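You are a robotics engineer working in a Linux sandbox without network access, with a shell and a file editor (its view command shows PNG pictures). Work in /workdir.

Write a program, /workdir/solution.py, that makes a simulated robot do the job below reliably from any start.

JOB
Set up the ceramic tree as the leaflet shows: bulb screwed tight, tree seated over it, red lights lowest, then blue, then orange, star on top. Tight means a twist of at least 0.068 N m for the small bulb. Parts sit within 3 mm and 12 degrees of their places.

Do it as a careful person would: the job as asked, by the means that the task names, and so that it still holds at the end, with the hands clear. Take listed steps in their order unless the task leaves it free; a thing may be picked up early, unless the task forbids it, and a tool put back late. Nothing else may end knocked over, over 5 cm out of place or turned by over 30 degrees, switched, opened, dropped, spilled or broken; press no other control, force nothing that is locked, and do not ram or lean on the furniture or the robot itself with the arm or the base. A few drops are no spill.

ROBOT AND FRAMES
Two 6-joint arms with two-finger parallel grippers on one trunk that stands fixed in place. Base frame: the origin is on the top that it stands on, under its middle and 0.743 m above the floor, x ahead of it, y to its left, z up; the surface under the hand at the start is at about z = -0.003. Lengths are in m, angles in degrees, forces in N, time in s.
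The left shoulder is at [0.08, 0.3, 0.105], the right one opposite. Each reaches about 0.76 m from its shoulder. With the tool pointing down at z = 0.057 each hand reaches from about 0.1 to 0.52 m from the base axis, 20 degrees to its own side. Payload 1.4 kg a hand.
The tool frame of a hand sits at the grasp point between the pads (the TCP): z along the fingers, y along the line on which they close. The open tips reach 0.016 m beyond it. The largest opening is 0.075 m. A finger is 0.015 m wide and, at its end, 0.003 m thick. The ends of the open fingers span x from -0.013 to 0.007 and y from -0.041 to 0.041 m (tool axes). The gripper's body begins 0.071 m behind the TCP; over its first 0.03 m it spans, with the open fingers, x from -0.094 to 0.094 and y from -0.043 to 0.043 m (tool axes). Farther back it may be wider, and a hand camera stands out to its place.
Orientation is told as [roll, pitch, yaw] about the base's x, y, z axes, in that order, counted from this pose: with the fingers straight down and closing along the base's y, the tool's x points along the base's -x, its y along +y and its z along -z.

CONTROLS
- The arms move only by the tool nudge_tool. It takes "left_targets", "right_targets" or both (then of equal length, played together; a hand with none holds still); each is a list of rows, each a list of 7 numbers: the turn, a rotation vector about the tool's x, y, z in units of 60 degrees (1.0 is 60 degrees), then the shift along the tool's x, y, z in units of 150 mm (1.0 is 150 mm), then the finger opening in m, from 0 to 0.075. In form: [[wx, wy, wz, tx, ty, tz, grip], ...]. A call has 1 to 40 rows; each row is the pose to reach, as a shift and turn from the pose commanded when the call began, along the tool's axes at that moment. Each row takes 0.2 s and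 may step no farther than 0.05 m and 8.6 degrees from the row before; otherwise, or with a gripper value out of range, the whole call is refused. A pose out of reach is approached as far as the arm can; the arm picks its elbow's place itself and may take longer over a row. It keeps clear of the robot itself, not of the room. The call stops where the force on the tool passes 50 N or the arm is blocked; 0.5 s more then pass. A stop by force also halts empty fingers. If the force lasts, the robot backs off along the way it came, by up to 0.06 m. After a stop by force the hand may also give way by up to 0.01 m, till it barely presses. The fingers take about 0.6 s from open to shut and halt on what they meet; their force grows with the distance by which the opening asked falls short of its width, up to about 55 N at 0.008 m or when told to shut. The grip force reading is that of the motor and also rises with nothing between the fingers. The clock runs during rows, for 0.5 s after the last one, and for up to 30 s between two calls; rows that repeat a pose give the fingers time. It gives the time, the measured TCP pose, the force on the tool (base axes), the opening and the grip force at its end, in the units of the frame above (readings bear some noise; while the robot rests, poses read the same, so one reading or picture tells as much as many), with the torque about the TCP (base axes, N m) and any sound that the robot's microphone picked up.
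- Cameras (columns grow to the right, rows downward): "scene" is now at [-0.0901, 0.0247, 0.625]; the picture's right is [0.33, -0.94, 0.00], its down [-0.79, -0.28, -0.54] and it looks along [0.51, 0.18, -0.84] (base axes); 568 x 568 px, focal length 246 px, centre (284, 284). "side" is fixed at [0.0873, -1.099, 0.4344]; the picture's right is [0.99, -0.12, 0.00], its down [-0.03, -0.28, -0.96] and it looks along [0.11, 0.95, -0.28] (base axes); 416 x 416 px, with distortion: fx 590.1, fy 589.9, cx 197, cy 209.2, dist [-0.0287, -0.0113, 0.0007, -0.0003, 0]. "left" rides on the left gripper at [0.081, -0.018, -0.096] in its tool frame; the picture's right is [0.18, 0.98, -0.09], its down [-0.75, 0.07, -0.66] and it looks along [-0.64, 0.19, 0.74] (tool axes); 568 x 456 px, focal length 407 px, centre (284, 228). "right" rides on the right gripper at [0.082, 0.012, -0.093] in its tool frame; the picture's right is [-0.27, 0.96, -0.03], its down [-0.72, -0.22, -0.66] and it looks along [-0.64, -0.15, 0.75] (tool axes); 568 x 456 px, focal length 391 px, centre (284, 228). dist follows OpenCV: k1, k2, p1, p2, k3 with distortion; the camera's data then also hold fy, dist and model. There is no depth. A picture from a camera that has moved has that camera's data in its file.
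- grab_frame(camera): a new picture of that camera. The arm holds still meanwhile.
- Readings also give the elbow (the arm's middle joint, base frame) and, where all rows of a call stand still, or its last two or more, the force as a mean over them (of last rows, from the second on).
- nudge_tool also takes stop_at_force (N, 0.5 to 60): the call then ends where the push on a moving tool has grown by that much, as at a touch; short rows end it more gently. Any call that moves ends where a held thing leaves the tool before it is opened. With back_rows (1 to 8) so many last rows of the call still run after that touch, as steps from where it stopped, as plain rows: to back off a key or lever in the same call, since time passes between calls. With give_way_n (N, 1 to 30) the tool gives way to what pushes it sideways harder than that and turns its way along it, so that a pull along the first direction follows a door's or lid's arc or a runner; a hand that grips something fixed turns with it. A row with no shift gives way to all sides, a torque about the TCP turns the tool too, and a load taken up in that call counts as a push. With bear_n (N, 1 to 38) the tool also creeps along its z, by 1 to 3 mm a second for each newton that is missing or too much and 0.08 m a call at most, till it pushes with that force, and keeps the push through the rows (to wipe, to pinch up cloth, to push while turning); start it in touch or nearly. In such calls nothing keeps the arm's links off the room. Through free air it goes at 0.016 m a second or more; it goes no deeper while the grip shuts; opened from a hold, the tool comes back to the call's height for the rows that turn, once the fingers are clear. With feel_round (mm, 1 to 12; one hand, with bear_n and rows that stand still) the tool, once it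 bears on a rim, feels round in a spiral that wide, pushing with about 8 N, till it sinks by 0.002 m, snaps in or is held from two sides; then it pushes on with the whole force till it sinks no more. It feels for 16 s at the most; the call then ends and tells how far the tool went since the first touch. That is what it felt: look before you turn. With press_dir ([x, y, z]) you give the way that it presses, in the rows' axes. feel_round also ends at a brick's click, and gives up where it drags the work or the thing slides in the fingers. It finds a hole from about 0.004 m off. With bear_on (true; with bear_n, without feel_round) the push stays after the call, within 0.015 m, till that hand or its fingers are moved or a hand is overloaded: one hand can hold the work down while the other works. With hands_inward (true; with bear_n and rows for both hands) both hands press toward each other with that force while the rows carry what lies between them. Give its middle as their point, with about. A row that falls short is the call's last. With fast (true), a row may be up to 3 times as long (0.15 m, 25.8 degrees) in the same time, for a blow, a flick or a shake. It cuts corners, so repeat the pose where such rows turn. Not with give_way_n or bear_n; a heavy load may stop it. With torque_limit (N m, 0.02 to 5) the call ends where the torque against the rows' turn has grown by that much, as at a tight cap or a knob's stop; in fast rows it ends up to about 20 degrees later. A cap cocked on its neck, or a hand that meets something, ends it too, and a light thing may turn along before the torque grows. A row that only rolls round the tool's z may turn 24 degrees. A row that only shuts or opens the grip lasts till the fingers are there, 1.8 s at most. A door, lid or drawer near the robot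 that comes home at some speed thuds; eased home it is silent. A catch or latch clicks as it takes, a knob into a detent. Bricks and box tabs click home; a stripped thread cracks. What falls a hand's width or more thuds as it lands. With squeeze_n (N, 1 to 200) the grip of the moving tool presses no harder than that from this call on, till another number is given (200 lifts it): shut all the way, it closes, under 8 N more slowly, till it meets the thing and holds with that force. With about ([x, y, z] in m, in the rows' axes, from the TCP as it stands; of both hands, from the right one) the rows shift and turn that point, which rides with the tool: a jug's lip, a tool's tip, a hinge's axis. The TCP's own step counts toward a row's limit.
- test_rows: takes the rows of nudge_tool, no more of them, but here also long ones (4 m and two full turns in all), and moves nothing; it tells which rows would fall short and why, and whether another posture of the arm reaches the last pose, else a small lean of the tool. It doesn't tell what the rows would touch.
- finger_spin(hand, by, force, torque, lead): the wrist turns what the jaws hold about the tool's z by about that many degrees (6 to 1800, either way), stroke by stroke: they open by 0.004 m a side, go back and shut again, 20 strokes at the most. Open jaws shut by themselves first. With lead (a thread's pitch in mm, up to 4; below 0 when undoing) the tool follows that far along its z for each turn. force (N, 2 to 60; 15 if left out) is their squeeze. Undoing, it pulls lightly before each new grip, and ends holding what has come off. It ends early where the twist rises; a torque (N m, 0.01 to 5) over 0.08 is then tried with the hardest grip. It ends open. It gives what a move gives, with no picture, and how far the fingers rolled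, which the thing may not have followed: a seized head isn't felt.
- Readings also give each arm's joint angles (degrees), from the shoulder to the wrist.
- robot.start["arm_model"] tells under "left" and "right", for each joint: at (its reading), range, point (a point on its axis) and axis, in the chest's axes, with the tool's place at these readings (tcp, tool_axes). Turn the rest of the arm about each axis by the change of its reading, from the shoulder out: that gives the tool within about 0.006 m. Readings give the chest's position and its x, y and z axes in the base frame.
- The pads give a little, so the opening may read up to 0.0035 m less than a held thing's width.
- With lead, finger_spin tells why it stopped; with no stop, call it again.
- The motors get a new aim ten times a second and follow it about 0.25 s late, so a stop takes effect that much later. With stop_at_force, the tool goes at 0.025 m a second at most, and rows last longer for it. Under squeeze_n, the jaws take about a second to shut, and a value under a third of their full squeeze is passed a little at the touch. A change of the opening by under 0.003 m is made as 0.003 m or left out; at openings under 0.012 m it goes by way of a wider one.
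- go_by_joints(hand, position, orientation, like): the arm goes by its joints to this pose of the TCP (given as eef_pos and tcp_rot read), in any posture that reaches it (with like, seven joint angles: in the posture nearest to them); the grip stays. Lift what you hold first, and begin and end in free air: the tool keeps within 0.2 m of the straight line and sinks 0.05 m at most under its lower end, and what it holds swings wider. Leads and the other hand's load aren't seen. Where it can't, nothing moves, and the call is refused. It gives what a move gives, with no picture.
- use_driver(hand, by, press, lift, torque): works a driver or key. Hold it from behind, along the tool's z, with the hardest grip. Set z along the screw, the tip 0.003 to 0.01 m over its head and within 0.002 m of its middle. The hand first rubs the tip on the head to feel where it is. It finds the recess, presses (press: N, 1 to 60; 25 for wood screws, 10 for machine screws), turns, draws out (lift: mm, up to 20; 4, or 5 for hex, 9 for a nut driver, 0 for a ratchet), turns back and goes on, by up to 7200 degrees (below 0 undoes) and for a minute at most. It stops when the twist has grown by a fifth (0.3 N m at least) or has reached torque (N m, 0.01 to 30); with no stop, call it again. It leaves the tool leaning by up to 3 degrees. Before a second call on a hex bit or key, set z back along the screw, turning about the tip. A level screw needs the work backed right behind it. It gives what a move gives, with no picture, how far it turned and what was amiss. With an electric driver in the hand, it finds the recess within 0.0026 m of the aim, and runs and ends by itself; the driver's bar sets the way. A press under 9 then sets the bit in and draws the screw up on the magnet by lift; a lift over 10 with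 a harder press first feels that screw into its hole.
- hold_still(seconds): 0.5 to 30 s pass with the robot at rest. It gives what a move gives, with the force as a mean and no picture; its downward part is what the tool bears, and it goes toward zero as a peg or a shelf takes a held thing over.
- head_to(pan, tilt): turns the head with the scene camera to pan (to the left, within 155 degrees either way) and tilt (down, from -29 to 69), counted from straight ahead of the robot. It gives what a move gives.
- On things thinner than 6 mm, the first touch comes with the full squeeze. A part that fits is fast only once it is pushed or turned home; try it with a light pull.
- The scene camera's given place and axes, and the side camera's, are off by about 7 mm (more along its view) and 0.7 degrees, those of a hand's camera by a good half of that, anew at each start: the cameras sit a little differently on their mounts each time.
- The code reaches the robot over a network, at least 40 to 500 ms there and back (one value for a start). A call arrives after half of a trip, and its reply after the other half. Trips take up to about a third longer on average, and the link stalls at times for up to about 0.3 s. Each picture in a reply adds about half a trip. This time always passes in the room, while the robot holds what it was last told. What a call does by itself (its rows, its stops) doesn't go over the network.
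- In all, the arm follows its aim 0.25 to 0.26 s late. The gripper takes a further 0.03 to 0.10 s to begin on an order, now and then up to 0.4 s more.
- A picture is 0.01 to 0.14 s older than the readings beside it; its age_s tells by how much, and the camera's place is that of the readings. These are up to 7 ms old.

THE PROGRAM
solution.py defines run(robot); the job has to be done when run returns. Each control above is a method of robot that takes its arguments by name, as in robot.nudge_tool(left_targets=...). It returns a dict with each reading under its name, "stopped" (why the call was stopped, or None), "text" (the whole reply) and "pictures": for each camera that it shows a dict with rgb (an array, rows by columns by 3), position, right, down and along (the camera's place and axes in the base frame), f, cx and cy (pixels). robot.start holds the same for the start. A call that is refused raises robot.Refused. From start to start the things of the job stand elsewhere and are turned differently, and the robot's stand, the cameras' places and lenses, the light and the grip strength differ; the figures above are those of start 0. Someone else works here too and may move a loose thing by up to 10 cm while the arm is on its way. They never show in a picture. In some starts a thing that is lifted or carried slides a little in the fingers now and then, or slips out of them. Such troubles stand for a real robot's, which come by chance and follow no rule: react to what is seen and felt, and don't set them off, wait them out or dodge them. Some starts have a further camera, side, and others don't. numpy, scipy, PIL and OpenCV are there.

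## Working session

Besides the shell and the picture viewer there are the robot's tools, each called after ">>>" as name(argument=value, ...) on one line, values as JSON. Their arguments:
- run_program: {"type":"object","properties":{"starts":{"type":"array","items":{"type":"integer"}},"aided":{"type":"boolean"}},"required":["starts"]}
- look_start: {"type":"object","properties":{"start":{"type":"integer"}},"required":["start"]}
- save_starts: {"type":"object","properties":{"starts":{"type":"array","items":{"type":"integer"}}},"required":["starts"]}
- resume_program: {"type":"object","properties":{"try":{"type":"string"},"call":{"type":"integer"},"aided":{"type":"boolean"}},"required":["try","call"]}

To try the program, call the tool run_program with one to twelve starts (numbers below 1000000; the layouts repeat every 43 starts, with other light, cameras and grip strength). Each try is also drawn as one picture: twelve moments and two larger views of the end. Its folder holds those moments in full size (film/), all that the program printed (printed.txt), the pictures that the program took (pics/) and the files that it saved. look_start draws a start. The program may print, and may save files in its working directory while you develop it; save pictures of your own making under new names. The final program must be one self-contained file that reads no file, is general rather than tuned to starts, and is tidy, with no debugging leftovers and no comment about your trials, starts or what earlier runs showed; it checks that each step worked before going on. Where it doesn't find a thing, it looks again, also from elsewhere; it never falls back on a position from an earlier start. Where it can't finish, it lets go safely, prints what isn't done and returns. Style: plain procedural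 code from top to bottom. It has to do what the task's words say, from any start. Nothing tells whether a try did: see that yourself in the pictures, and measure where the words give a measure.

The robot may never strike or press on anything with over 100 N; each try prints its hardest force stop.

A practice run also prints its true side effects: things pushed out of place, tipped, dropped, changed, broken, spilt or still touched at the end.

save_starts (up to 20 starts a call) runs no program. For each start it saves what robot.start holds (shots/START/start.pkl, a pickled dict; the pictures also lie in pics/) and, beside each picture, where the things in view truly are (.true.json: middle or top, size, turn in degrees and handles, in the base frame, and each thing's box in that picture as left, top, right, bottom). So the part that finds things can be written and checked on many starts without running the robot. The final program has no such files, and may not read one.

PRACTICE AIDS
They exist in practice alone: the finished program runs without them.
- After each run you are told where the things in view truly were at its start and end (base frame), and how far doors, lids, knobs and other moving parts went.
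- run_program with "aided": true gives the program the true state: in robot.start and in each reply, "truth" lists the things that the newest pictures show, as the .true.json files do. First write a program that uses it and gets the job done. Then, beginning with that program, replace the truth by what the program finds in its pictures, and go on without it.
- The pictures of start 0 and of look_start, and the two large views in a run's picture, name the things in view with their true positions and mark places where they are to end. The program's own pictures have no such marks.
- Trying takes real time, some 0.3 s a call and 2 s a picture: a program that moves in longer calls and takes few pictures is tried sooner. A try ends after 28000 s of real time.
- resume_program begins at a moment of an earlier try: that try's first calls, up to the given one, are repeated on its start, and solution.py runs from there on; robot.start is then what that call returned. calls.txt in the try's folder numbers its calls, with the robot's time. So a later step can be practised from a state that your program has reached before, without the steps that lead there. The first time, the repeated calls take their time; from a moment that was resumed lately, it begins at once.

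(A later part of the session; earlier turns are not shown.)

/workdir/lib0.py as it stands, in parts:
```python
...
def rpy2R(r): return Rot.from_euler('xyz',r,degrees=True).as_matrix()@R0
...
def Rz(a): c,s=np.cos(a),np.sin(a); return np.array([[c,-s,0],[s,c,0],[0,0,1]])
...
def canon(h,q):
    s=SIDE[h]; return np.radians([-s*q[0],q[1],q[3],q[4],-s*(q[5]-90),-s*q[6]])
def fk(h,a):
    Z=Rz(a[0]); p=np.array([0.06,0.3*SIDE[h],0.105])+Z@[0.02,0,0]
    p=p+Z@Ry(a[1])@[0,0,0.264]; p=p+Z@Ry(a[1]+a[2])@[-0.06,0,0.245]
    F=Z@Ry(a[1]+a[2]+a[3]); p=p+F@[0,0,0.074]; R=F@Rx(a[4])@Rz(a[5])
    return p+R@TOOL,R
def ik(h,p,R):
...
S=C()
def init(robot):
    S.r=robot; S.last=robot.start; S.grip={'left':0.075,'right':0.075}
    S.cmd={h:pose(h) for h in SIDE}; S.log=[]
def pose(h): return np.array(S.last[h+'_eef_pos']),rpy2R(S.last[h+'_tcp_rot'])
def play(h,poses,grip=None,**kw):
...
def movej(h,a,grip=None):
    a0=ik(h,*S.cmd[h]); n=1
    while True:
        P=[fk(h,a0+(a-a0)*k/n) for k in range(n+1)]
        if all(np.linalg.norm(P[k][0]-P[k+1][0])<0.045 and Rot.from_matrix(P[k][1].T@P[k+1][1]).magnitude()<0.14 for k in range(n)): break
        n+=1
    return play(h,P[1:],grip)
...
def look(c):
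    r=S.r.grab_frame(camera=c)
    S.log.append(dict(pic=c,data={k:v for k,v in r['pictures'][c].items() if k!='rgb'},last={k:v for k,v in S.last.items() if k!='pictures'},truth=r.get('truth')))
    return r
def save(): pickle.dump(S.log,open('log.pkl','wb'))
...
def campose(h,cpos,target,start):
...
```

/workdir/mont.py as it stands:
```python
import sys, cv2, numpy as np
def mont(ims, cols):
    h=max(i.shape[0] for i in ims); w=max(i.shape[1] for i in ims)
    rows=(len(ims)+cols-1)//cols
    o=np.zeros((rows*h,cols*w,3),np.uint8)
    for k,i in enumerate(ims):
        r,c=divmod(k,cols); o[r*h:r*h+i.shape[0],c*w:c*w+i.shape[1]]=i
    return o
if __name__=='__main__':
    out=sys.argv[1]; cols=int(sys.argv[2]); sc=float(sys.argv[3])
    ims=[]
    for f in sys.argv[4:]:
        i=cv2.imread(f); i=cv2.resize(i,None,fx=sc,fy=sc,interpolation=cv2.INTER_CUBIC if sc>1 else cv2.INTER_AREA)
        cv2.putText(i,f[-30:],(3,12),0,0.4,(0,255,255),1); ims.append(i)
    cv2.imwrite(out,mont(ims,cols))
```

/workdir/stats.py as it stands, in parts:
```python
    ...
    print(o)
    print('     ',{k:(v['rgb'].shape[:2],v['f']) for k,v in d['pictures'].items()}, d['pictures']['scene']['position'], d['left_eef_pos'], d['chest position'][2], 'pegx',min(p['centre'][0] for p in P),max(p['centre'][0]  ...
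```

View /workdir/view/a.png

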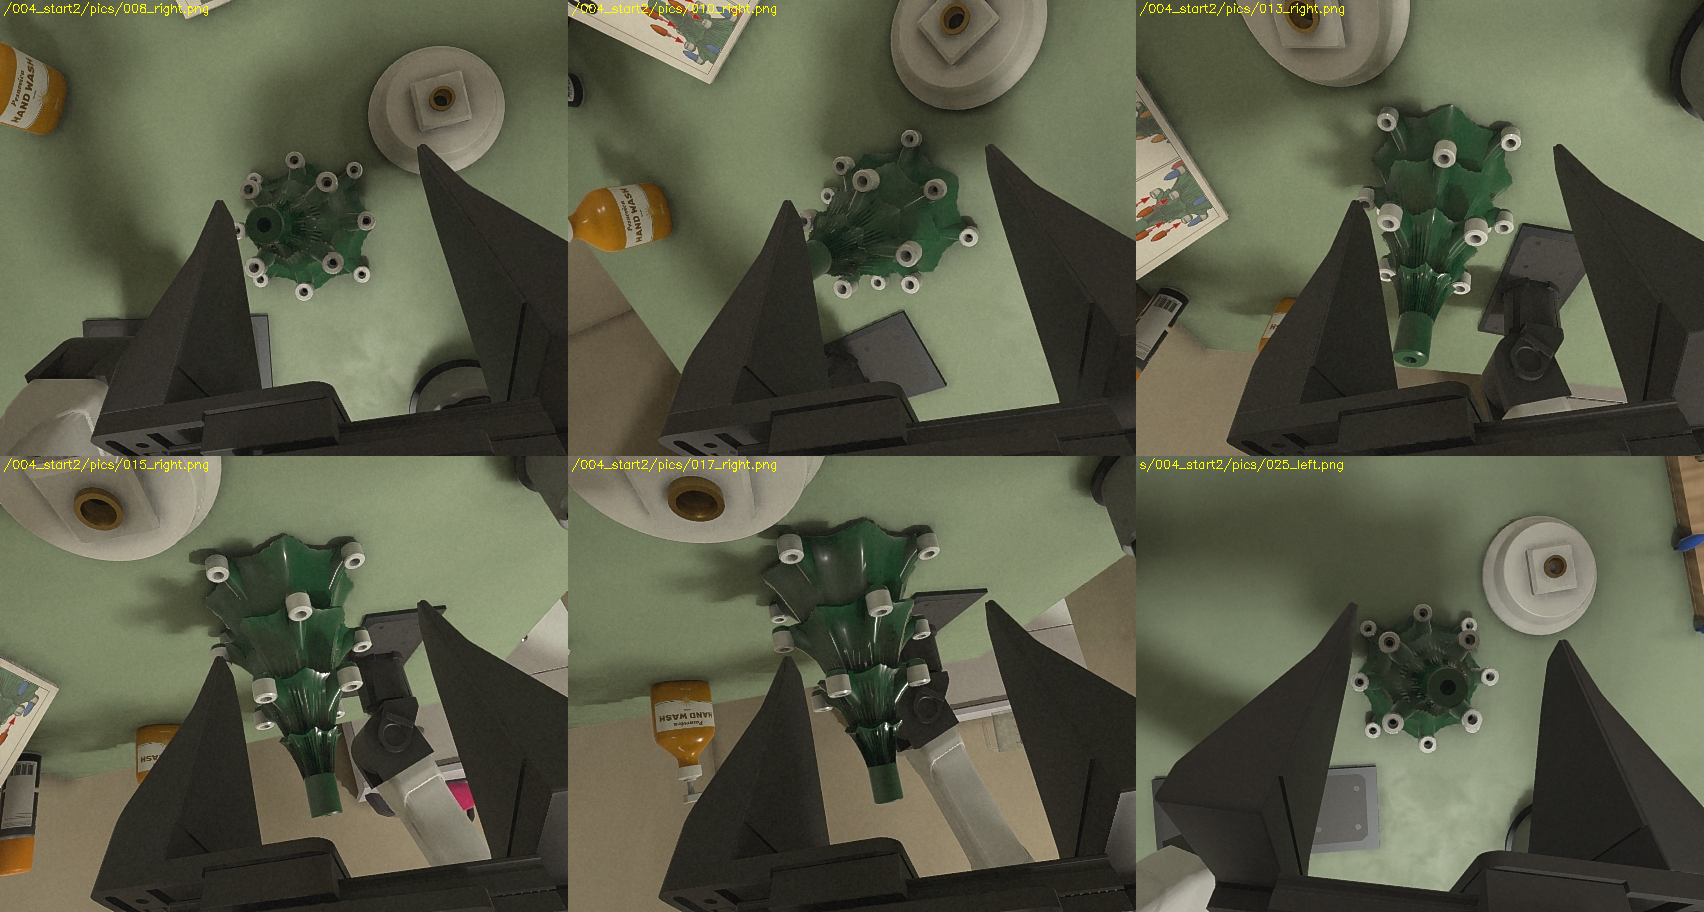

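```bash
cd /workdir && cat lib0.py > solution.py; cat >> solution.py <<'E'
def run(robot):
    init(robot)
    np.set_printoptions(precision=2,suppress=True,linewidth=200)
    out=open('out.txt','w')
    home=np.radians([0,-20,85,85,0,0])
    movej('left',home); movej('right',home)
    # left gripper posed for pictures
    for a in [[-45,-25,100,30,0,0],[-45,-25,100,30,0,45],[-45,-25,100,30,0,90],[-45,-25,100,30,0,-45],[-45,-25,100,30,0,-90]]:
        a=np.radians(a); movej('left',a,grip=0.075 if a[5]<0 else 0.014); 
        p,R=fk('left',a); T=p-R@[0.044,0,0.08]
        d=Rz(a[0])@[0,-1,0.0]
        d=np.array([0.25,-1,0.0]); d/=np.linalg.norm(d)
    for a6,g in [(0,0.014),(45,0.014),(90,0.014),(90,0.075),(-45,0.075),(-90,0.075),(-90,0.014)]:
        a=np.radians([-20,-35,105,20,0,a6]); movej('left',a,grip=g); movej('left',a,grip=g)
        p,R=fk('left',a); T=p-R@[0.044,0,0.08]
        d=Rz(a[0])@[0,-1,0.0]
        b=campose('right',T+d*0.36,T-[0,0,0.06],robot.start); print(T,None if b is None else np.degrees(b))
        if b is not None: movej('right',b); look('right')
    movej('left',home)
    h='right'
    a0=np.radians([35,15,80,70,-30,30]); movej(h,a0)
    def rep(tag):
        m,Rm=pose(h); c,Rc=S.cmd[h]
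        print(tag,'cmd',np.degrees(ik(h,c,Rc)-a0),'q',np.degrees(ik(h,m,Rm)-a0),S.last[h+'_force'],S.last[h+'_ft_torque'],file=out)
    rep('0')
    for d in [.2,.4,.6,.8,1,1.3,1.6,2,2.5,3,2.5,2,1.6,1.3,1,.8,.6,.4,.2,0,-.5,-1]:
        movej(h,a0+np.radians(d)*np.array([1,1,-1,1,1,1])); rep('s')
    S.last=robot.hold_still(seconds=3); rep('hold')
    for amp in [2,2,3]:
        play(h,[fk(h,a0+np.radians(amp*(-1)**k*(1-k/10))*np.array([1,1,-1,1,1,1])) for k in range(11)]); rep('dither')
    for d in [5,-5,2,-2]:
        movej(h,a0+np.radians(d)*np.array([1,1,-1,1,1,1])); rep('away'); movej(h,a0); rep('back')
    save()
E
```

```text
(no output)
```

>>> run_program(starts=[2])

```text
start 2: the program crashed; ended at 94 s after 63 calls; force stops 0; side effects: none; picture: runs/005_start2/film.png
truly, at the start (base frame, m): tree base middle [0.291, 0.012, 0.017], turned 98.0 degrees; ceramic tree middle [0.191, 0.14, 0.088], turned 90.0 degrees; peg light middle [0.367, -0.207, 0.02], turned 14.0 degrees; peg light middle [0.438, -0.131, 0.015], turned 165.0 degrees; peg light middle [0.359, -0.166, 0.02], turned -154.0 degrees; peg light middle [0.343, -0.297, 0.02], turned 7.0 degrees; peg light middle [0.319, -0.141, 0.015], turned -78.0 degrees; peg light middle [0.277, -0.183, 0.02], turned -57.0 degrees; peg light middle [0.415, -0.343, 0.002], turned 10.0 degrees; peg light middle [0.231, -0.166, 0.015], turned -178.0 degrees; peg light middle [0.302, -0.305, 0.02], turned 43.0 degrees; peg light middle [0.326, -0.216, 0.02], turned 22.0 degrees; peg light middle [0.318, -0.175, 0.02], turned 123.0 degrees; peg light middle [0.349, -0.333, 0.015], turned 4.0 degrees; star middle [0.425, -0.238, 0.031], turned -106.0 degrees; small bulb middle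 [0.408, -0.156, 0.026], turned -73.0 degrees
truly, at the end (base frame, m): tree base middle [0.291, 0.012, 0.017], turned 98.0 degrees; ceramic tree middle [0.191, 0.14, 0.088], turned 90.0 degrees; peg light middle [0.367, -0.207, 0.02], turned 14.0 degrees; peg light middle [0.438, -0.131, 0.015], turned 165.0 degrees; peg light middle [0.359, -0.166, 0.02], turned -154.0 degrees; peg light middle [0.343, -0.297, 0.02], turned 7.0 degrees; peg light middle [0.319, -0.141, 0.015], turned -78.0 degrees; peg light middle [0.277, -0.183, 0.02], turned -57.0 degrees; peg light middle [0.415, -0.343, 0.002], turned 10.0 degrees; peg light middle [0.231, -0.166, 0.015], turned -178.0 degrees; peg light middle [0.302, -0.305, 0.02], turned 43.0 degrees; peg light middle [0.326, -0.216, 0.02], turned 22.0 degrees; peg light middle [0.318, -0.175, 0.02], turned 123.0 degrees; peg light middle [0.349, -0.333, 0.015], turned 4.0 degrees; star middle [0.425, -0.238, 0.031], turned -106.0 degrees; small bulb middle [0.408, -0.156, 0.026], turned -73.0 degrees
[0.28 0.22 0.46] [ 91.8    5.41  49.03  82.43  51.87 -50.78]
[0.28 0.22 0.46] [ 91.8    5.41  49.03  82.43  51.87 -50.78]
[0.28 0.22 0.46] [ 91.8    5.41  49.03  82.43  51.87 -50.78]
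[0.28 0.22 0.46] [ 91.8    5.41  49.03  82.43  51.87 -50.78]
[0.28 0.22 0.46] [ 91.8    5.41  49.03  82.43  51.87 -50.78]
[0.28 0.22 0.46] [ 91.8    5.41  49.03  82.43  51.87 -50.78]
[0.28 0.22 0.46] [ 91.8    5.41  49.03  82.43  51.87 -50.78]
Traceback (most recent call last):
  File "solution.py", line 110, in run
    play(h,[fk(h,a0+np.radians(amp*(-1)**k*(1-k/10))*np.array([1,1,-1,1,1,1])) for k in range(11)]); rep('dither')
    ~~~~^^^^^^^^^^^^^^^^^^^^^^^^^^^^^^^^^^^^^^^^^^^^^^^^^^^^^^^^^^^^^^^^^^^^^^^^^^^^^^^^^^^^^^^^^^^
  File "solution.py", line 38, in play
    S.last=S.r.nudge_tool(**{h+'_targets':rows},**kw)
           ~~~~~~~~~~~~~~^^^^^^^^^^^^^^^^^^^^^^^^^^^^
Refused: row 2 steps farther than a row can; nothing moved
```

```bash
cd /workdir && R=$(ls -d runs/* | tail -1); cat $R/out.txt; P=$R/pics; python3 mont.py view/a.png 4 0.9 $(ls $P/*left.png $P/*right.png | grep -v 000_)
```

```text
0 cmd [-0. -0.  0.  0. -0. -0.] q [ 0.23 -0.54 -1.15  0.97  1.97 -1.37] [-0.5, -0.4, 0.7] [-0.02, 0.01, 0.01]
s cmd [ 0.2  0.2 -0.2  0.2  0.2  0.2] q [ 0.23 -0.55 -0.64  0.48  0.95 -0.1 ] [0.0, 0.3, 0.2] [-0.03, -0.03, 0.05]
s cmd [ 0.4  0.4 -0.4  0.4  0.4  0.4] q [ 0.28 -0.46 -0.68  0.54  0.89 -0.14] [-0.4, -0.5, 0.5] [-0.04, 0.0, -0.01]
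s cmd [ 0.6  0.6 -0.6  0.6  0.6  0.6] q [ 0.42 -0.14 -0.72  0.6   0.95 -0.12] [-1.3, -0.2, -0.9] [-0.02, -0.04, -0.03]
s cmd [ 0.8  0.8 -0.8  0.8  0.8  0.8] q [ 0.43 -0.12 -0.67  0.56  0.93  0.37] [-2.2, -0.7, -0.4] [-0.02, -0.01, 0.03]
s cmd [ 1.  1. -1.  1.  1.  1.] q [ 0.49 -0.11 -0.66  0.54  0.93  0.57] [-1.1, -0.9, 0.4] [-0.01, 0.0, 0.03]
s cmd [ 1.3  1.3 -1.3  1.3  1.3  1.3] q [ 0.82  0.39 -0.78  0.66  1.01  0.92] [-2.5, -0.5, -0.9] [0.02, -0.04, 0.0]
s cmd [ 1.6  1.6 -1.6  1.6  1.6  1.6] q [ 1.04  0.65 -0.76  0.87  0.99  0.83] [-1.4, -0.9, -0.9] [0.03, -0.03, 0.01]
s cmd [ 2.  2. -2.  2.  2.  2.] q [ 1.62  1.28 -1.21  1.39  1.07  1.24] [-1.8, -2.2, -1.9] [0.02, 0.01, 0.04]
s cmd [ 2.5  2.5 -2.5  2.5  2.5  2.5] q [ 2.1   1.32 -1.31  1.64  1.63  1.97] [-1.3, -1.5, -2.1] [0.04, 0.0, 0.05]
s cmd [ 3.  3. -3.  3.  3.  3.] q [ 2.76  2.   -2.03  2.31  2.31  2.26] [-2.3, -1.2, -1.3] [0.06, 0.0, 0.0]
s cmd [ 2.5  2.5 -2.5  2.5  2.5  2.5] q [ 2.6   2.02 -2.08  2.37  2.41  2.52] [-1.1, 0.5, -0.5] [0.01, 0.0, 0.0]
s cmd [ 2.  2. -2.  2.  2.  2.] q [ 2.3   1.89 -1.94  2.27  2.35  2.41] [-0.8, -0.4, 0.4] [-0.03, 0.01, -0.01]
s cmd [ 1.6  1.6 -1.6  1.6  1.6  1.6] q [ 1.96  1.89 -2.    2.12  2.35  2.38] [0.5, 1.7, 1.3] [-0.01, -0.01, -0.02]
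s cmd [ 1.3  1.3 -1.3  1.3  1.3  1.3] q [ 1.58  1.92 -2.01  1.89  2.14  1.78] [1.2, 1.4, 1.0] [-0.05, -0.03, -0.07]
s cmd [ 1.  1. -1.  1.  1.  1.] q [ 1.41  1.87 -1.89  1.81  2.04  1.49] [1.3, 0.7, 0.6] [-0.06, 0.02, -0.04]
s cmd [ 0.8  0.8 -0.8  0.8  0.8  0.8] q [ 1.23  1.89 -1.27  1.37  1.93  1.44] [1.5, 1.8, 0.7] [-0.06, 0.03, -0.02]
s cmd [ 0.6  0.6 -0.6  0.6  0.6  0.6] q [ 1.11  1.84 -1.21  1.    1.68  1.27] [2.2, 1.7, 2.0] [-0.06, -0.02, -0.05]
s cmd [ 0.4  0.4 -0.4  0.4  0.4  0.4] q [ 0.96  1.8  -1.01  0.82  1.58  1.01] [2.0, 2.4, 1.3] [-0.08, 0.03, -0.05]
s cmd [ 0.2  0.2 -0.2  0.2  0.2  0.2] q [ 0.49  1.29 -0.7   0.63  1.33  0.9 ] [1.4, 2.1, 1.9] [-0.06, 0.03, -0.01]
s cmd [-0. -0.  0.  0. -0. -0.] q [ 0.46  1.28 -0.68  0.55  1.03  0.6 ] [1.2, 1.0, 0.1] [-0.04, -0.02, -0.02]
s cmd [-0.5 -0.5  0.5 -0.5 -0.5 -0.5] q [-0.14  0.72 -0.04 -0.    0.59  0.28] [2.5, 2.0, 2.0] [-0.06, -0.01, 0.0]
s cmd [-1. -1.  1. -1. -1. -1.] q [-0.67  0.73 -0.16  0.04 -0.05 -0.51] [2.2, 0.9, 1.6] [-0.02, -0.02, -0.01]
hold cmd [-1. -1.  1. -1. -1. -1.] q [-0.67  0.57  0.05 -0.14 -0.21 -0.58] [2.5, 1.4, 1.9] [-0.05, -0.02, -0.01]
dither cmd [-0. -0.  0.  0. -0. -0.] q [-0.01  0.51  0.2  -0.12  0.07  0.01] [0.3, -0.5, 0.2] [0.05, -0.03, 0.01]
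dither cmd [-0. -0.  0.  0. -0. -0.] q [-0.07  0.49 -0.12  0.01  0.29 -0.02] [1.0, 0.2, -0.2] [0.0, -0.03, -0.03]
```

View /workdir/view/a.png

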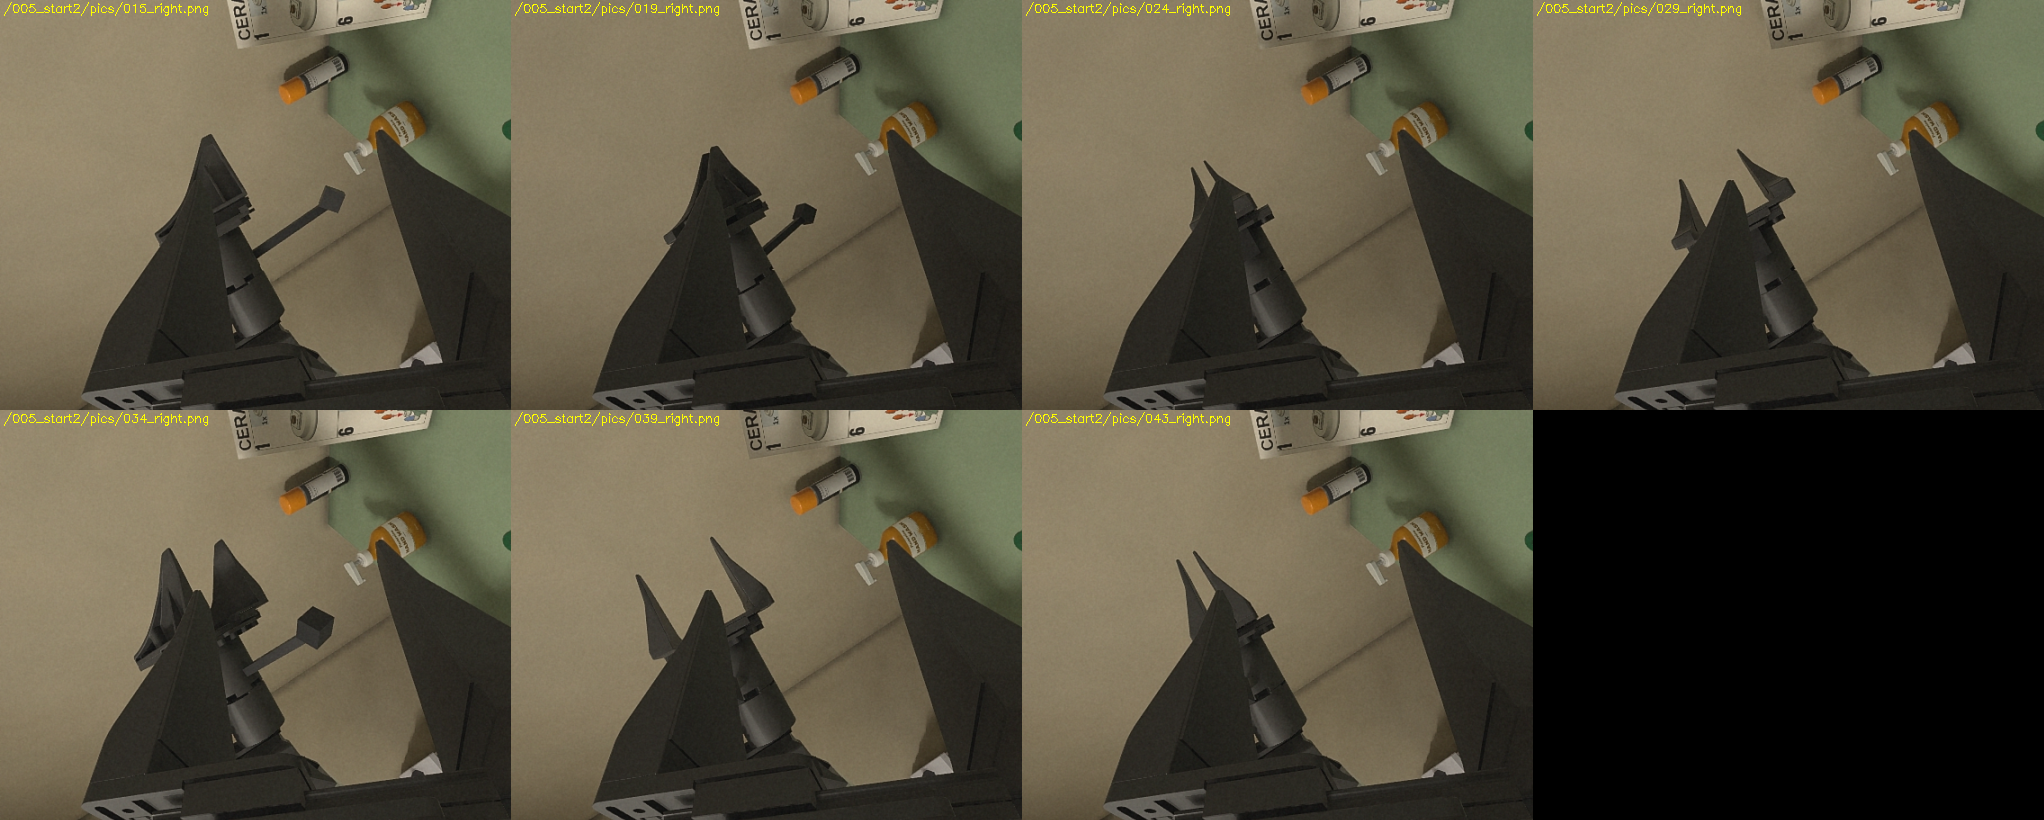

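```bash
cd /workdir && cat lib0.py > solution.py; cat >> solution.py <<'E'
def run(robot):
    init(robot)
    np.set_printoptions(precision=2,suppress=True,linewidth=200)
    rng=np.random.default_rng(0)
    t0=time.time()
    h='right'; a0=ik(h,*S.cmd[h])
    for i in range(2):
        play(h,[fk(h,a0+np.radians(2*(-1)**(k+i)*(1-k/14))*np.array([1,1,-1,1,1,1])) for k in range(15)]); print(S.last['right_eef_pos'],S.last['right_tcp_rot'],robot.start['right_eef_pos'],robot.start['right_tcp_rot'])
    home=np.radians([0,-20,85,85,0,0])
    movej('left',home); movej('right',home)
    for a6,g in [(0,0.014),(90,0.014),(90,0.075),(-90,0.075),(-90,0.014)]:
        a=np.radians([-20,-35,105,20,0,a6]); movej('left',a,grip=g); movej('left',a,grip=g)
        p,R=fk('left',a); T=p-R@[0.044,0,0.08]
        d=Rz(a[0])@[0,-1,0.0]
        b=np.radians([ 88,5.41,53.03,86,55,-50.78])
        b=campose('right',T+d*0.36,T-[0,0,0.02]-R[:,2]*0.075,robot.start)
        movej('right',b);movej('right',b); look('right')
    movej('left',home)
    D=[]
    def q(): return ik(h,*pose(h))
    a0=np.radians([35,15,80,70,-30,30]); movej(h,a0); movej(h,a0)
    for mode in ['pulse','step','slow','rep']:
        for i in range(70 if mode!='rep' else 15):
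            q0=q()
            A=np.radians(rng.uniform(0.2,2.2,6)*np.array([.5,1,1,1,1,1]))*np.where(q0>a0+rng.normal(0,0.02,6),-1,1)
            if mode=='pulse': play(h,[fk(h,q0),fk(h,q0+A),fk(h,q0)])
            if mode=='step': play(h,[fk(h,q0),fk(h,q0+A),fk(h,q0+A)])
            if mode=='slow': play(h,[fk(h,q0+A*k) for k in (0,.4,.6,.7,.8,.9,1,1)])
            if mode=='rep':
                A=np.radians([1.5,3,-3,3,3,3]); play(h,[fk(h,a0+A*k) for k in (.5,1,1,.5,0,0)])
            D.append((mode,q0,A,q(),S.last['time']))
    pickle.dump(D,open('D.pkl','wb')); save(); print(time.time()-t0)
E
```

```text
(no output)
```

>>> run_program(starts=[2])

```text
start 2: the program ran to its end; ended at 453 s after 257 calls; force stops 0; side effects: none; picture: runs/006_start2/film.png
truly, at the start (base frame, m): tree base middle [0.291, 0.012, 0.017], turned 98.0 degrees; ceramic tree middle [0.191, 0.14, 0.088], turned 90.0 degrees; peg light middle [0.367, -0.207, 0.02], turned 14.0 degrees; peg light middle [0.438, -0.131, 0.015], turned 165.0 degrees; peg light middle [0.359, -0.166, 0.02], turned -154.0 degrees; peg light middle [0.343, -0.297, 0.02], turned 7.0 degrees; peg light middle [0.319, -0.141, 0.015], turned -78.0 degrees; peg light middle [0.277, -0.183, 0.02], turned -57.0 degrees; peg light middle [0.415, -0.343, 0.002], turned 10.0 degrees; peg light middle [0.231, -0.166, 0.015], turned -178.0 degrees; peg light middle [0.302, -0.305, 0.02], turned 43.0 degrees; peg light middle [0.326, -0.216, 0.02], turned 22.0 degrees; peg light middle [0.318, -0.175, 0.02], turned 123.0 degrees; peg light middle [0.349, -0.333, 0.015], turned 4.0 degrees; star middle [0.425, -0.238, 0.031], turned -106.0 degrees; small bulb middle [0.408, -0.156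, 0.026], turned -73.0 degrees
truly, at the end (base frame, m): tree base middle [0.291, 0.012, 0.017], turned 98.0 degrees; ceramic tree middle [0.191, 0.14, 0.088], turned 90.0 degrees; peg light middle [0.367, -0.207, 0.02], turned 14.0 degrees; peg light middle [0.438, -0.131, 0.015], turned 165.0 degrees; peg light middle [0.359, -0.166, 0.02], turned -154.0 degrees; peg light middle [0.343, -0.297, 0.02], turned 7.0 degrees; peg light middle [0.319, -0.141, 0.015], turned -78.0 degrees; peg light middle [0.277, -0.183, 0.02], turned -57.0 degrees; peg light middle [0.415, -0.343, 0.002], turned 10.0 degrees; peg light middle [0.231, -0.166, 0.015], turned -178.0 degrees; peg light middle [0.302, -0.305, 0.02], turned 43.0 degrees; peg light middle [0.326, -0.216, 0.02], turned 22.0 degrees; peg light middle [0.318, -0.175, 0.02], turned 123.0 degrees; peg light middle [0.349, -0.333, 0.015], turned 4.0 degrees; star middle [0.425, -0.238, 0.031], turned -106.0 degrees; small bulb middle [0.408, -0.156, 0.026], turned -73.0 degrees
[0.3974, -0.295, 0.1209] [0.5, 1.4, -0.1] [0.3976, -0.295, 0.1217] [0.6, 1.3, -0.2]
[0.3968, -0.2948, 0.1202] [0.5, 1.5, -0.2] [0.3976, -0.295, 0.1217] [0.6, 1.3, -0.2]
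308.2741014957428
```

```bash
cd /workdir && cat > plot.py <<'E'
import cv2,numpy as np
def scatter(series,xr,yr,title='',size=(300,260)):
    w,h=size; im=np.full((h,w,3),255,np.uint8)
    X=lambda x:int((x-xr[0])/(xr[1]-xr[0])*(w-1)); Y=lambda y:int((yr[1]-y)/(yr[1]-yr[0])*(h-1))
    for x in np.linspace(*xr,11): cv2.line(im,(X(x),0),(X(x),h),(225,225,225))
    for y in np.linspace(*yr,11): cv2.line(im,(0,Y(y)),(w,Y(y)),(225,225,225))
    cv2.line(im,(X(0),0),(X(0),h),(120,120,120)); cv2.line(im,(0,Y(0)),(w,Y(0)),(120,120,120))
    for (xs,ys),c in zip(series,[(0,0,220),(220,0,0),(0,150,0),(0,0,0)]):
        for x,y in zip(xs,ys): cv2.circle(im,(X(x),Y(y)),2,c,-1)
    cv2.putText(im,f'{title} x{xr} y{yr}',(2,12),0,0.38,(0,0,0)); cv2.rectangle(im,(0,0),(w-1,h-1),(0,0,0)); return im
E
R=$(ls -d runs/* | tail -1); cat > t.py <<E
import pickle,numpy as np,cv2
from plot import *; from mont import mont
np.set_printoptions(precision=2,suppress=True,linewidth=200)
D=pickle.load(open('$R/D.pkl','rb')); ims=[]
for m in ['pulse','step','slow']:
    A=np.degrees([d[2] for d in D if d[0]==m]); dq=np.degrees([d[3]-d[1] for d in D if d[0]==m])
    for j in range(6): ims.append(scatter([(A[:,j],dq[:,j])],(-2.5,2.5),(-1.25,1.25),f'{m}{j+1}'))
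cv2.imwrite('view/b.png',mont(ims,6))
Q=np.degrees([d[3] for d in D if d[0]=='rep'])-[35,15,80,70,-30,30]; print(Q.mean(0),Q.std(0))
E
python3 t.py;  P=$R/pics; python3 mont.py view/a.png 3 1 $(ls $P/*left.png $P/*right.png | grep -v 000_)
```

```text
[ 0.32  1.4  -0.96  0.91  1.04  0.58] [0.11 0.17 0.22 0.16 0.14 0.16]
```

View /workdir/view/b.png

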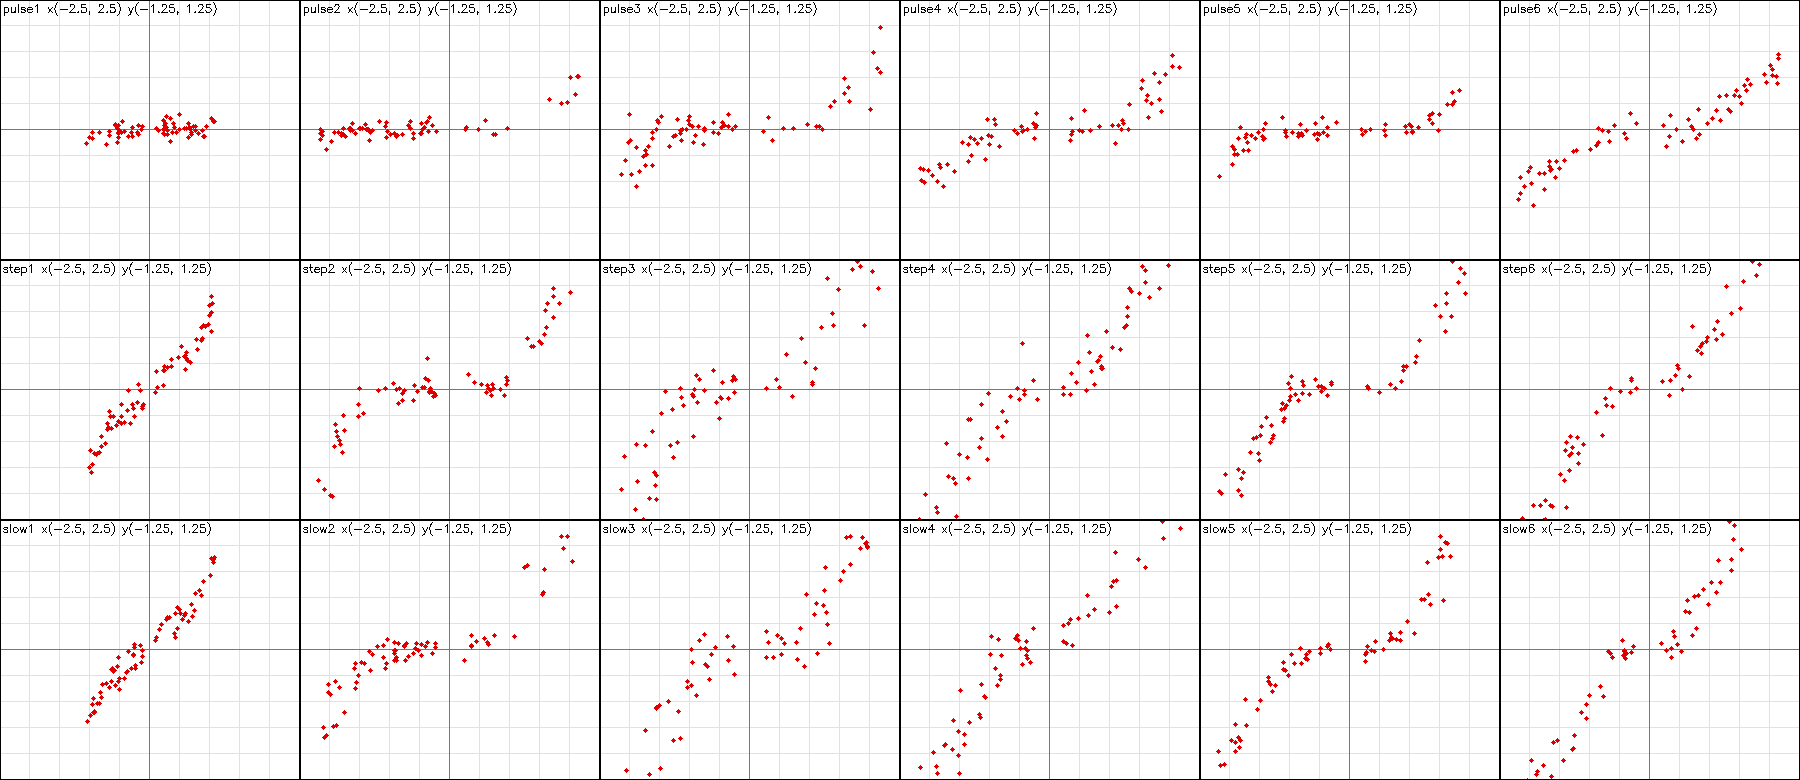

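View /workdir/view/a.png

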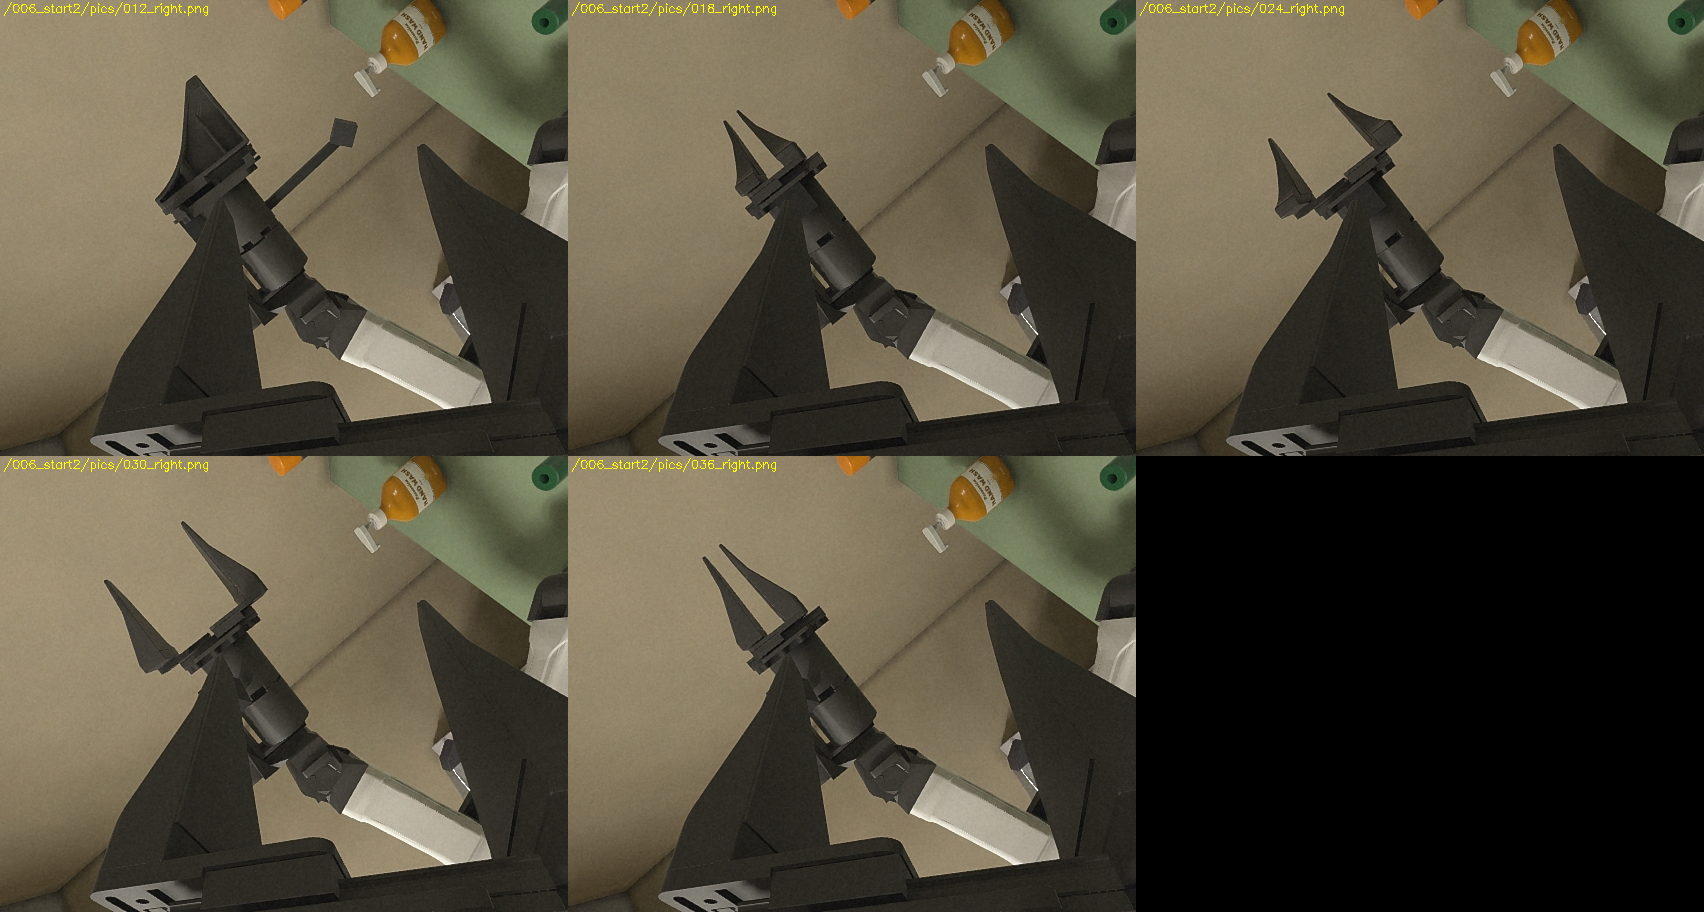

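```bash
cd /workdir && R=runs/006_start2; cat > t.py <<E
from lib0 import *
np.set_printoptions(precision=2,suppress=True,linewidth=200)
L=[l for l in pickle.load(open('$R/log.pkl','rb')) if 'cmd' in l]
for l in L[-15:]:
    c,Rc=l['cmd']; Rm=rpy2R(l['right_tcp_rot']); qj=canon('right',l['right_joint angles'])
    print(l['time'],(l['right_eef_pos']-c)*1e3,Rot.from_matrix(Rm@Rc.T).as_rotvec(degrees=True),np.degrees(qj-ik('right',c,Rc)),np.degrees(qj-ik('right',l['right_eef_pos'],Rm)),l['right_force'])
P=[l for l in pickle.load(open('$R/log.pkl','rb'))+pickle.load(open('runs/004_start2/log.pkl','rb')) if l.get('pic')=='right']
for l in P:
    c=l['data']; Rm=rpy2R(l['last']['right_tcp_rot']); Rc=np.array([c['right'],c['down'],c['along']]).T
    print(1e3*c['position'],1e3*Rm.T@(c['position']-l['last']['right_eef_pos']),Rot.from_matrix(Rm.T@Rc).as_rotvec(degrees=True),c['age_s'])
E
python3 t.py
```

```text
424.4 [ 1.01  1.61 -5.69] [-1.88  0.92 -0.39] [ 0.5  1.6 -1.2  1.1  1.3  0.8] [-0.   -0.02  0.06 -0.04  0.11  0.09] [2.9, 2.4, 1.2]
426.4 [ 1.11  1.31 -5.49] [-1.77  0.84 -0.49] [ 0.5  1.4 -1.   0.9  1.2  0.8] [ 0.07 -0.03  0.04 -0.04  0.04  0.04] [2.3, 1.5, 1.0]
428.4 [ 1.41  1.31 -4.49] [-1.74  0.64 -0.4 ] [ 0.4  1.3 -1.2  1.   1.2  0.7] [-0.04 -0.13  0.1  -0.08 -0.02  0.07] [3.3, 1.6, 0.3]
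430.4 [ 1.01  1.01 -6.99] [-1.98  0.9  -0.19] [ 0.4  1.6 -1.1  1.1  1.2  0.4] [-0.06 -0.06 -0.03  0.01 -0.02 -0.01] [1.5, 1.0, 0.8]
432.4 [ 0.81  1.11 -5.59] [-1.74  0.64 -0.4 ] [ 0.4  1.3 -0.9  0.8  1.2  0.6] [-0.07  0.06 -0.1   0.04 -0.03 -0.07] [2.1, 2.1, 1.4]
434.4 [ 1.31  1.01 -5.49] [-1.47  0.88 -0.3 ] [ 0.3  1.4 -1.   0.9  0.9  0.4] [ 0.02 -0.02 -0.08  0.05  0.08 -0.05] [3.0, 2.1, 1.2]
436.5 [ 0.91  1.31 -6.19] [-1.7   1.05 -0.39] [ 0.4  1.5 -0.9  0.9  0.9  0.7] [ 0.01 -0.03  0.05 -0.04 -0.05  0.05] [1.2, 1.0, 1.1]
438.5 [ 1.71  0.41 -5.39] [-1.65  0.75 -0.3 ] [ 0.3  1.5 -1.1  1.   1.   0.3] [ 0.05  0.05 -0.03 -0.02 -0.03 -0.05] [2.0, 0.7, 1.2]
440.5 [ 1.21  0.51 -5.19] [-1.57  0.87 -0.6 ] [ 0.3  1.2 -0.7  0.8  1.   0.7] [ 0.05 -0.02  0.06 -0.    0.03 -0.02] [1.9, 1.8, 0.7]
442.5 [ 1.61  0.81 -5.79] [-1.67  0.85 -0.3 ] [ 0.3  1.6 -1.1  1.   0.9  0.4] [ 0.01  0.06 -0.02 -0.   -0.09 -0.01] [3.3, 2.2, 2.0]
444.5 [ 1.31  0.01 -5.69] [-1.65  0.76 -0.7 ] [ 0.2  1.1 -0.5  0.6  1.1  0.8] [-0.03  0.02  0.01 -0.03 -0.02  0.03] [1.3, 2.2, 1.6]
446.5 [ 2.21  0.81 -5.59] [-1.57  0.87 -0.3 ] [ 0.2  1.7 -1.3  1.1  0.8  0.3] [-0.    0.08 -0.09  0.07 -0.09 -0.04] [3.2, 2.5, 1.8]
448.5 [ 1.81  0.21 -4.79] [-1.45  0.79 -0.5 ] [ 0.2  1.3 -0.8  0.8  0.9  0.6] [ 0.06  0.04  0.09 -0.06  0.02  0.09] [2.7, 2.5, 0.8]
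450.4 [ 1.11  1.01 -5.19] [-1.45  0.79 -0.6 ] [ 0.3  1.1 -0.6  0.6  0.9  0.8] [-0.01 -0.04  0.02  0.03 -0.04 -0.  ] [2.3, 1.8, 1.8]
452.5 [ 1.91  0.21 -5.39] [-1.65  0.76 -0.5 ] [ 0.2  1.4 -1.   0.9  1.1  0.5] [-0.    0.05 -0.06 -0.01  0.04 -0.02] [2.3, 1.6, 1.4]
[ 161.6 -124.2  458.9] [ 79.74  16.12 -97.93] [-28.52 -38.67 102.82] 0.037
[ 161.6 -124.2  458.9] [ 79.74  16.12 -97.93] [-28.52 -38.68 102.82] 0.033
[ 161.6 -124.2  458.9] [ 79.74  16.12 -97.93] [-28.52 -38.68 102.82] 0.047
[ 161.6 -124.2  458.9] [ 79.76  16.2  -97.88] [-28.52 -38.68 102.82] 0.027
[ 161.6 -124.2  458.9] [ 79.76  16.2  -97.88] [-28.52 -38.68 102.82] 0.041
[189.5  90.6 370.4] [ 79.45  15.64 -97.63] [-28.68 -38.74 102.81] 0.026
[189.7  10.9 332.6] [ 78.58  18.38 -97.13] [-28.39 -39.53 103.89] 0.04
[191.8 -65.3 269.2] [ 78.66  18.8  -97.36] [-29.32 -38.93 103.9 ] 0.044
[ 235.9 -109.9  192.4] [ 77.11  12.78 -94.4 ] [-30.54 -39.71 101.72] 0.044
[ 282.9 -114.1  144.2] [ 78.4   11.18 -95.1 ] [-30.4  -39.02 100.93] 0.035
```

```bash
cd /workdir && R=runs/006_start2; cat > t.py <<E
from lib0 import *
import cv2,glob
from mont import mont
P=[l for l in pickle.load(open('$R/log.pkl','rb')) if l.get('pic')=='right']
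F=sorted(glob.glob('$R/pics/*right.png'))[1:]
ims=[]
for k,ax,tip in [(0,0,(192,76)),(2,1,None),(3,1,None),(4,1,None)]:
    l=P[k]; im=cv2.imread(F[k]); c=l['data']; Rc=np.array([c['right'],c['down'],c['along']]).T
    p=np.array(l['last']['left_eef_pos']); R=rpy2R(l['last']['left_tcp_rot'])
    if tip:
        a=Rc.T@(p+R@[0,0,0.016]-c['position']); b=np.array([tip[0]-284,tip[1]-228,c['f']])
        Q=Rot.align_vectors([b/np.linalg.norm(b)],[a/np.linalg.norm(a)])[0]; print(Q.as_rotvec(degrees=True),np.linalg.norm(a)); Q=Q.as_matrix()
    u,v=np.meshgrid(np.arange(-130,120,0.5),np.arange(-290,30,0.5))
    X=p+u[...,None]*1e-3*R[:,ax]+v[...,None]*1e-3*R[:,2]-(0.02*R[:,0] if ax else 0)
    Y=(X-c['position'])@Rc@Q.T
    o=cv2.remap(im,(Y[...,0]/Y[...,2]*c['f']+284).astype('f'),(Y[...,1]/Y[...,2]*c['f']+228).astype('f'),cv2.INTER_CUBIC)
    o=(255*(o/255)**0.55).astype(np.uint8); g=o.copy()
    for x in range(-120,120,20): cv2.line(g,((x+130)*2,0),((x+130)*2,640),(0,0,255) if x==0 else (255,0,0)); cv2.putText(o,str(x),((x+130)*2-10,12),0,0.33,(0,0,0))
    for z in range(-280,30,20): cv2.line(g,(0,(z+290)*2),(500,(z+290)*2),(0,0,255) if z==0 else (255,0,0)); cv2.putText(o,str(z),(0,(z+290)*2),0,0.33,(0,0,0))
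    ims.append(cv2.addWeighted(o,0.8,g,0.2,0))
cv2.imwrite('view/a.png',mont(ims,4))
E
python3 t.py
```

```text
[0.01185921 1.9296119  0.78925484] 0.38009317096008444
```

View /workdir/view/a.png

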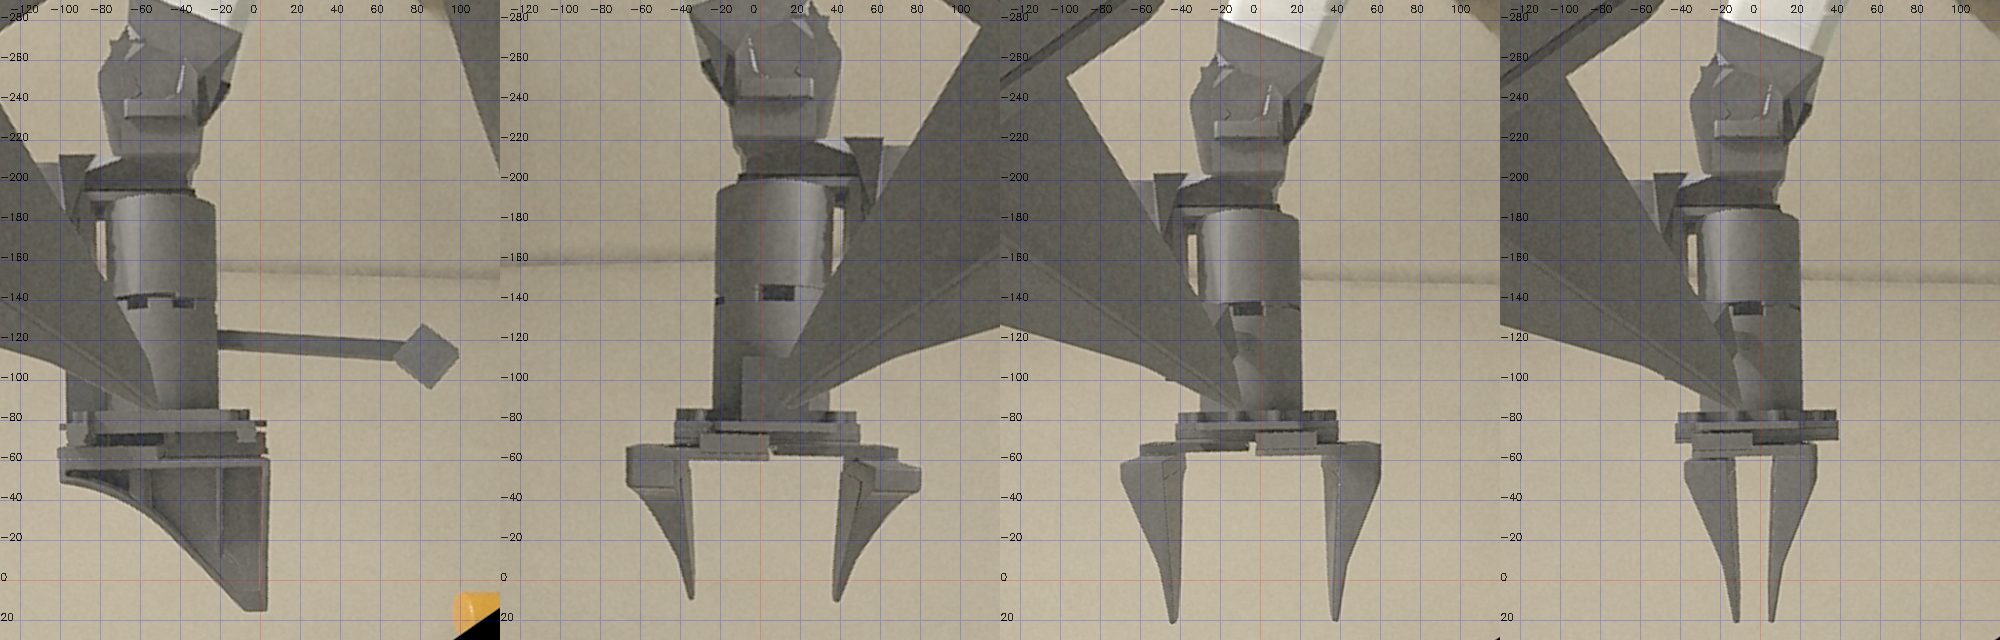

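```bash
cd /workdir && cat > crop.py <<'E'
import cv2,numpy as np
from mont import mont
def crop(f,cx,cy,r,size=600,rot=False,grid=0):
    im=cv2.imread(f) if isinstance(f,str) else f; k=size/(2*r)
    M=np.array([[k,0,size/2-k*cx],[0,k,size/2-k*cy]])
    o=cv2.warpAffine(im,M,(size,size),flags=cv2.INTER_CUBIC)
    if grid:
        for x in range(int(cx-r)//grid*grid,int(cx+r),grid):
            X=int(k*(x-cx)+size/2); cv2.putText(o,str(x),(X-10,10),0,0.35,(0,255,255))
            for y in range(int(cy-r)//grid*grid,int(cy+r),grid):
                Y=int(k*(y-cy)+size/2); cv2.putText(o,str(y),(0,Y+4),0,0.35,(0,255,255)); cv2.circle(o,(X,Y),1,(0,255,255),-1)
    return o[::-1,::-1].copy() if rot else o
E
python3 -c "
from crop import *
import glob
A='runs/003_start0/pics/';B='runs/004_start2/pics/'
ims=[crop(A+'027_right.png',290,152,60,grid=20),crop(A+'011_left.png',252,165,75,grid=20),crop(glob.glob(B+'00[1-9]_scene.png')[0],284,260,230),crop(B+'008_right.png',305,225,85,grid=20),crop(B+'013_right.png',305,235,140,grid=20),crop(B+'017_right.png',295,205,150,grid=20)]
cv2.imwrite('view/a.png',mont(ims,3))"
```

```text
(no output)
```

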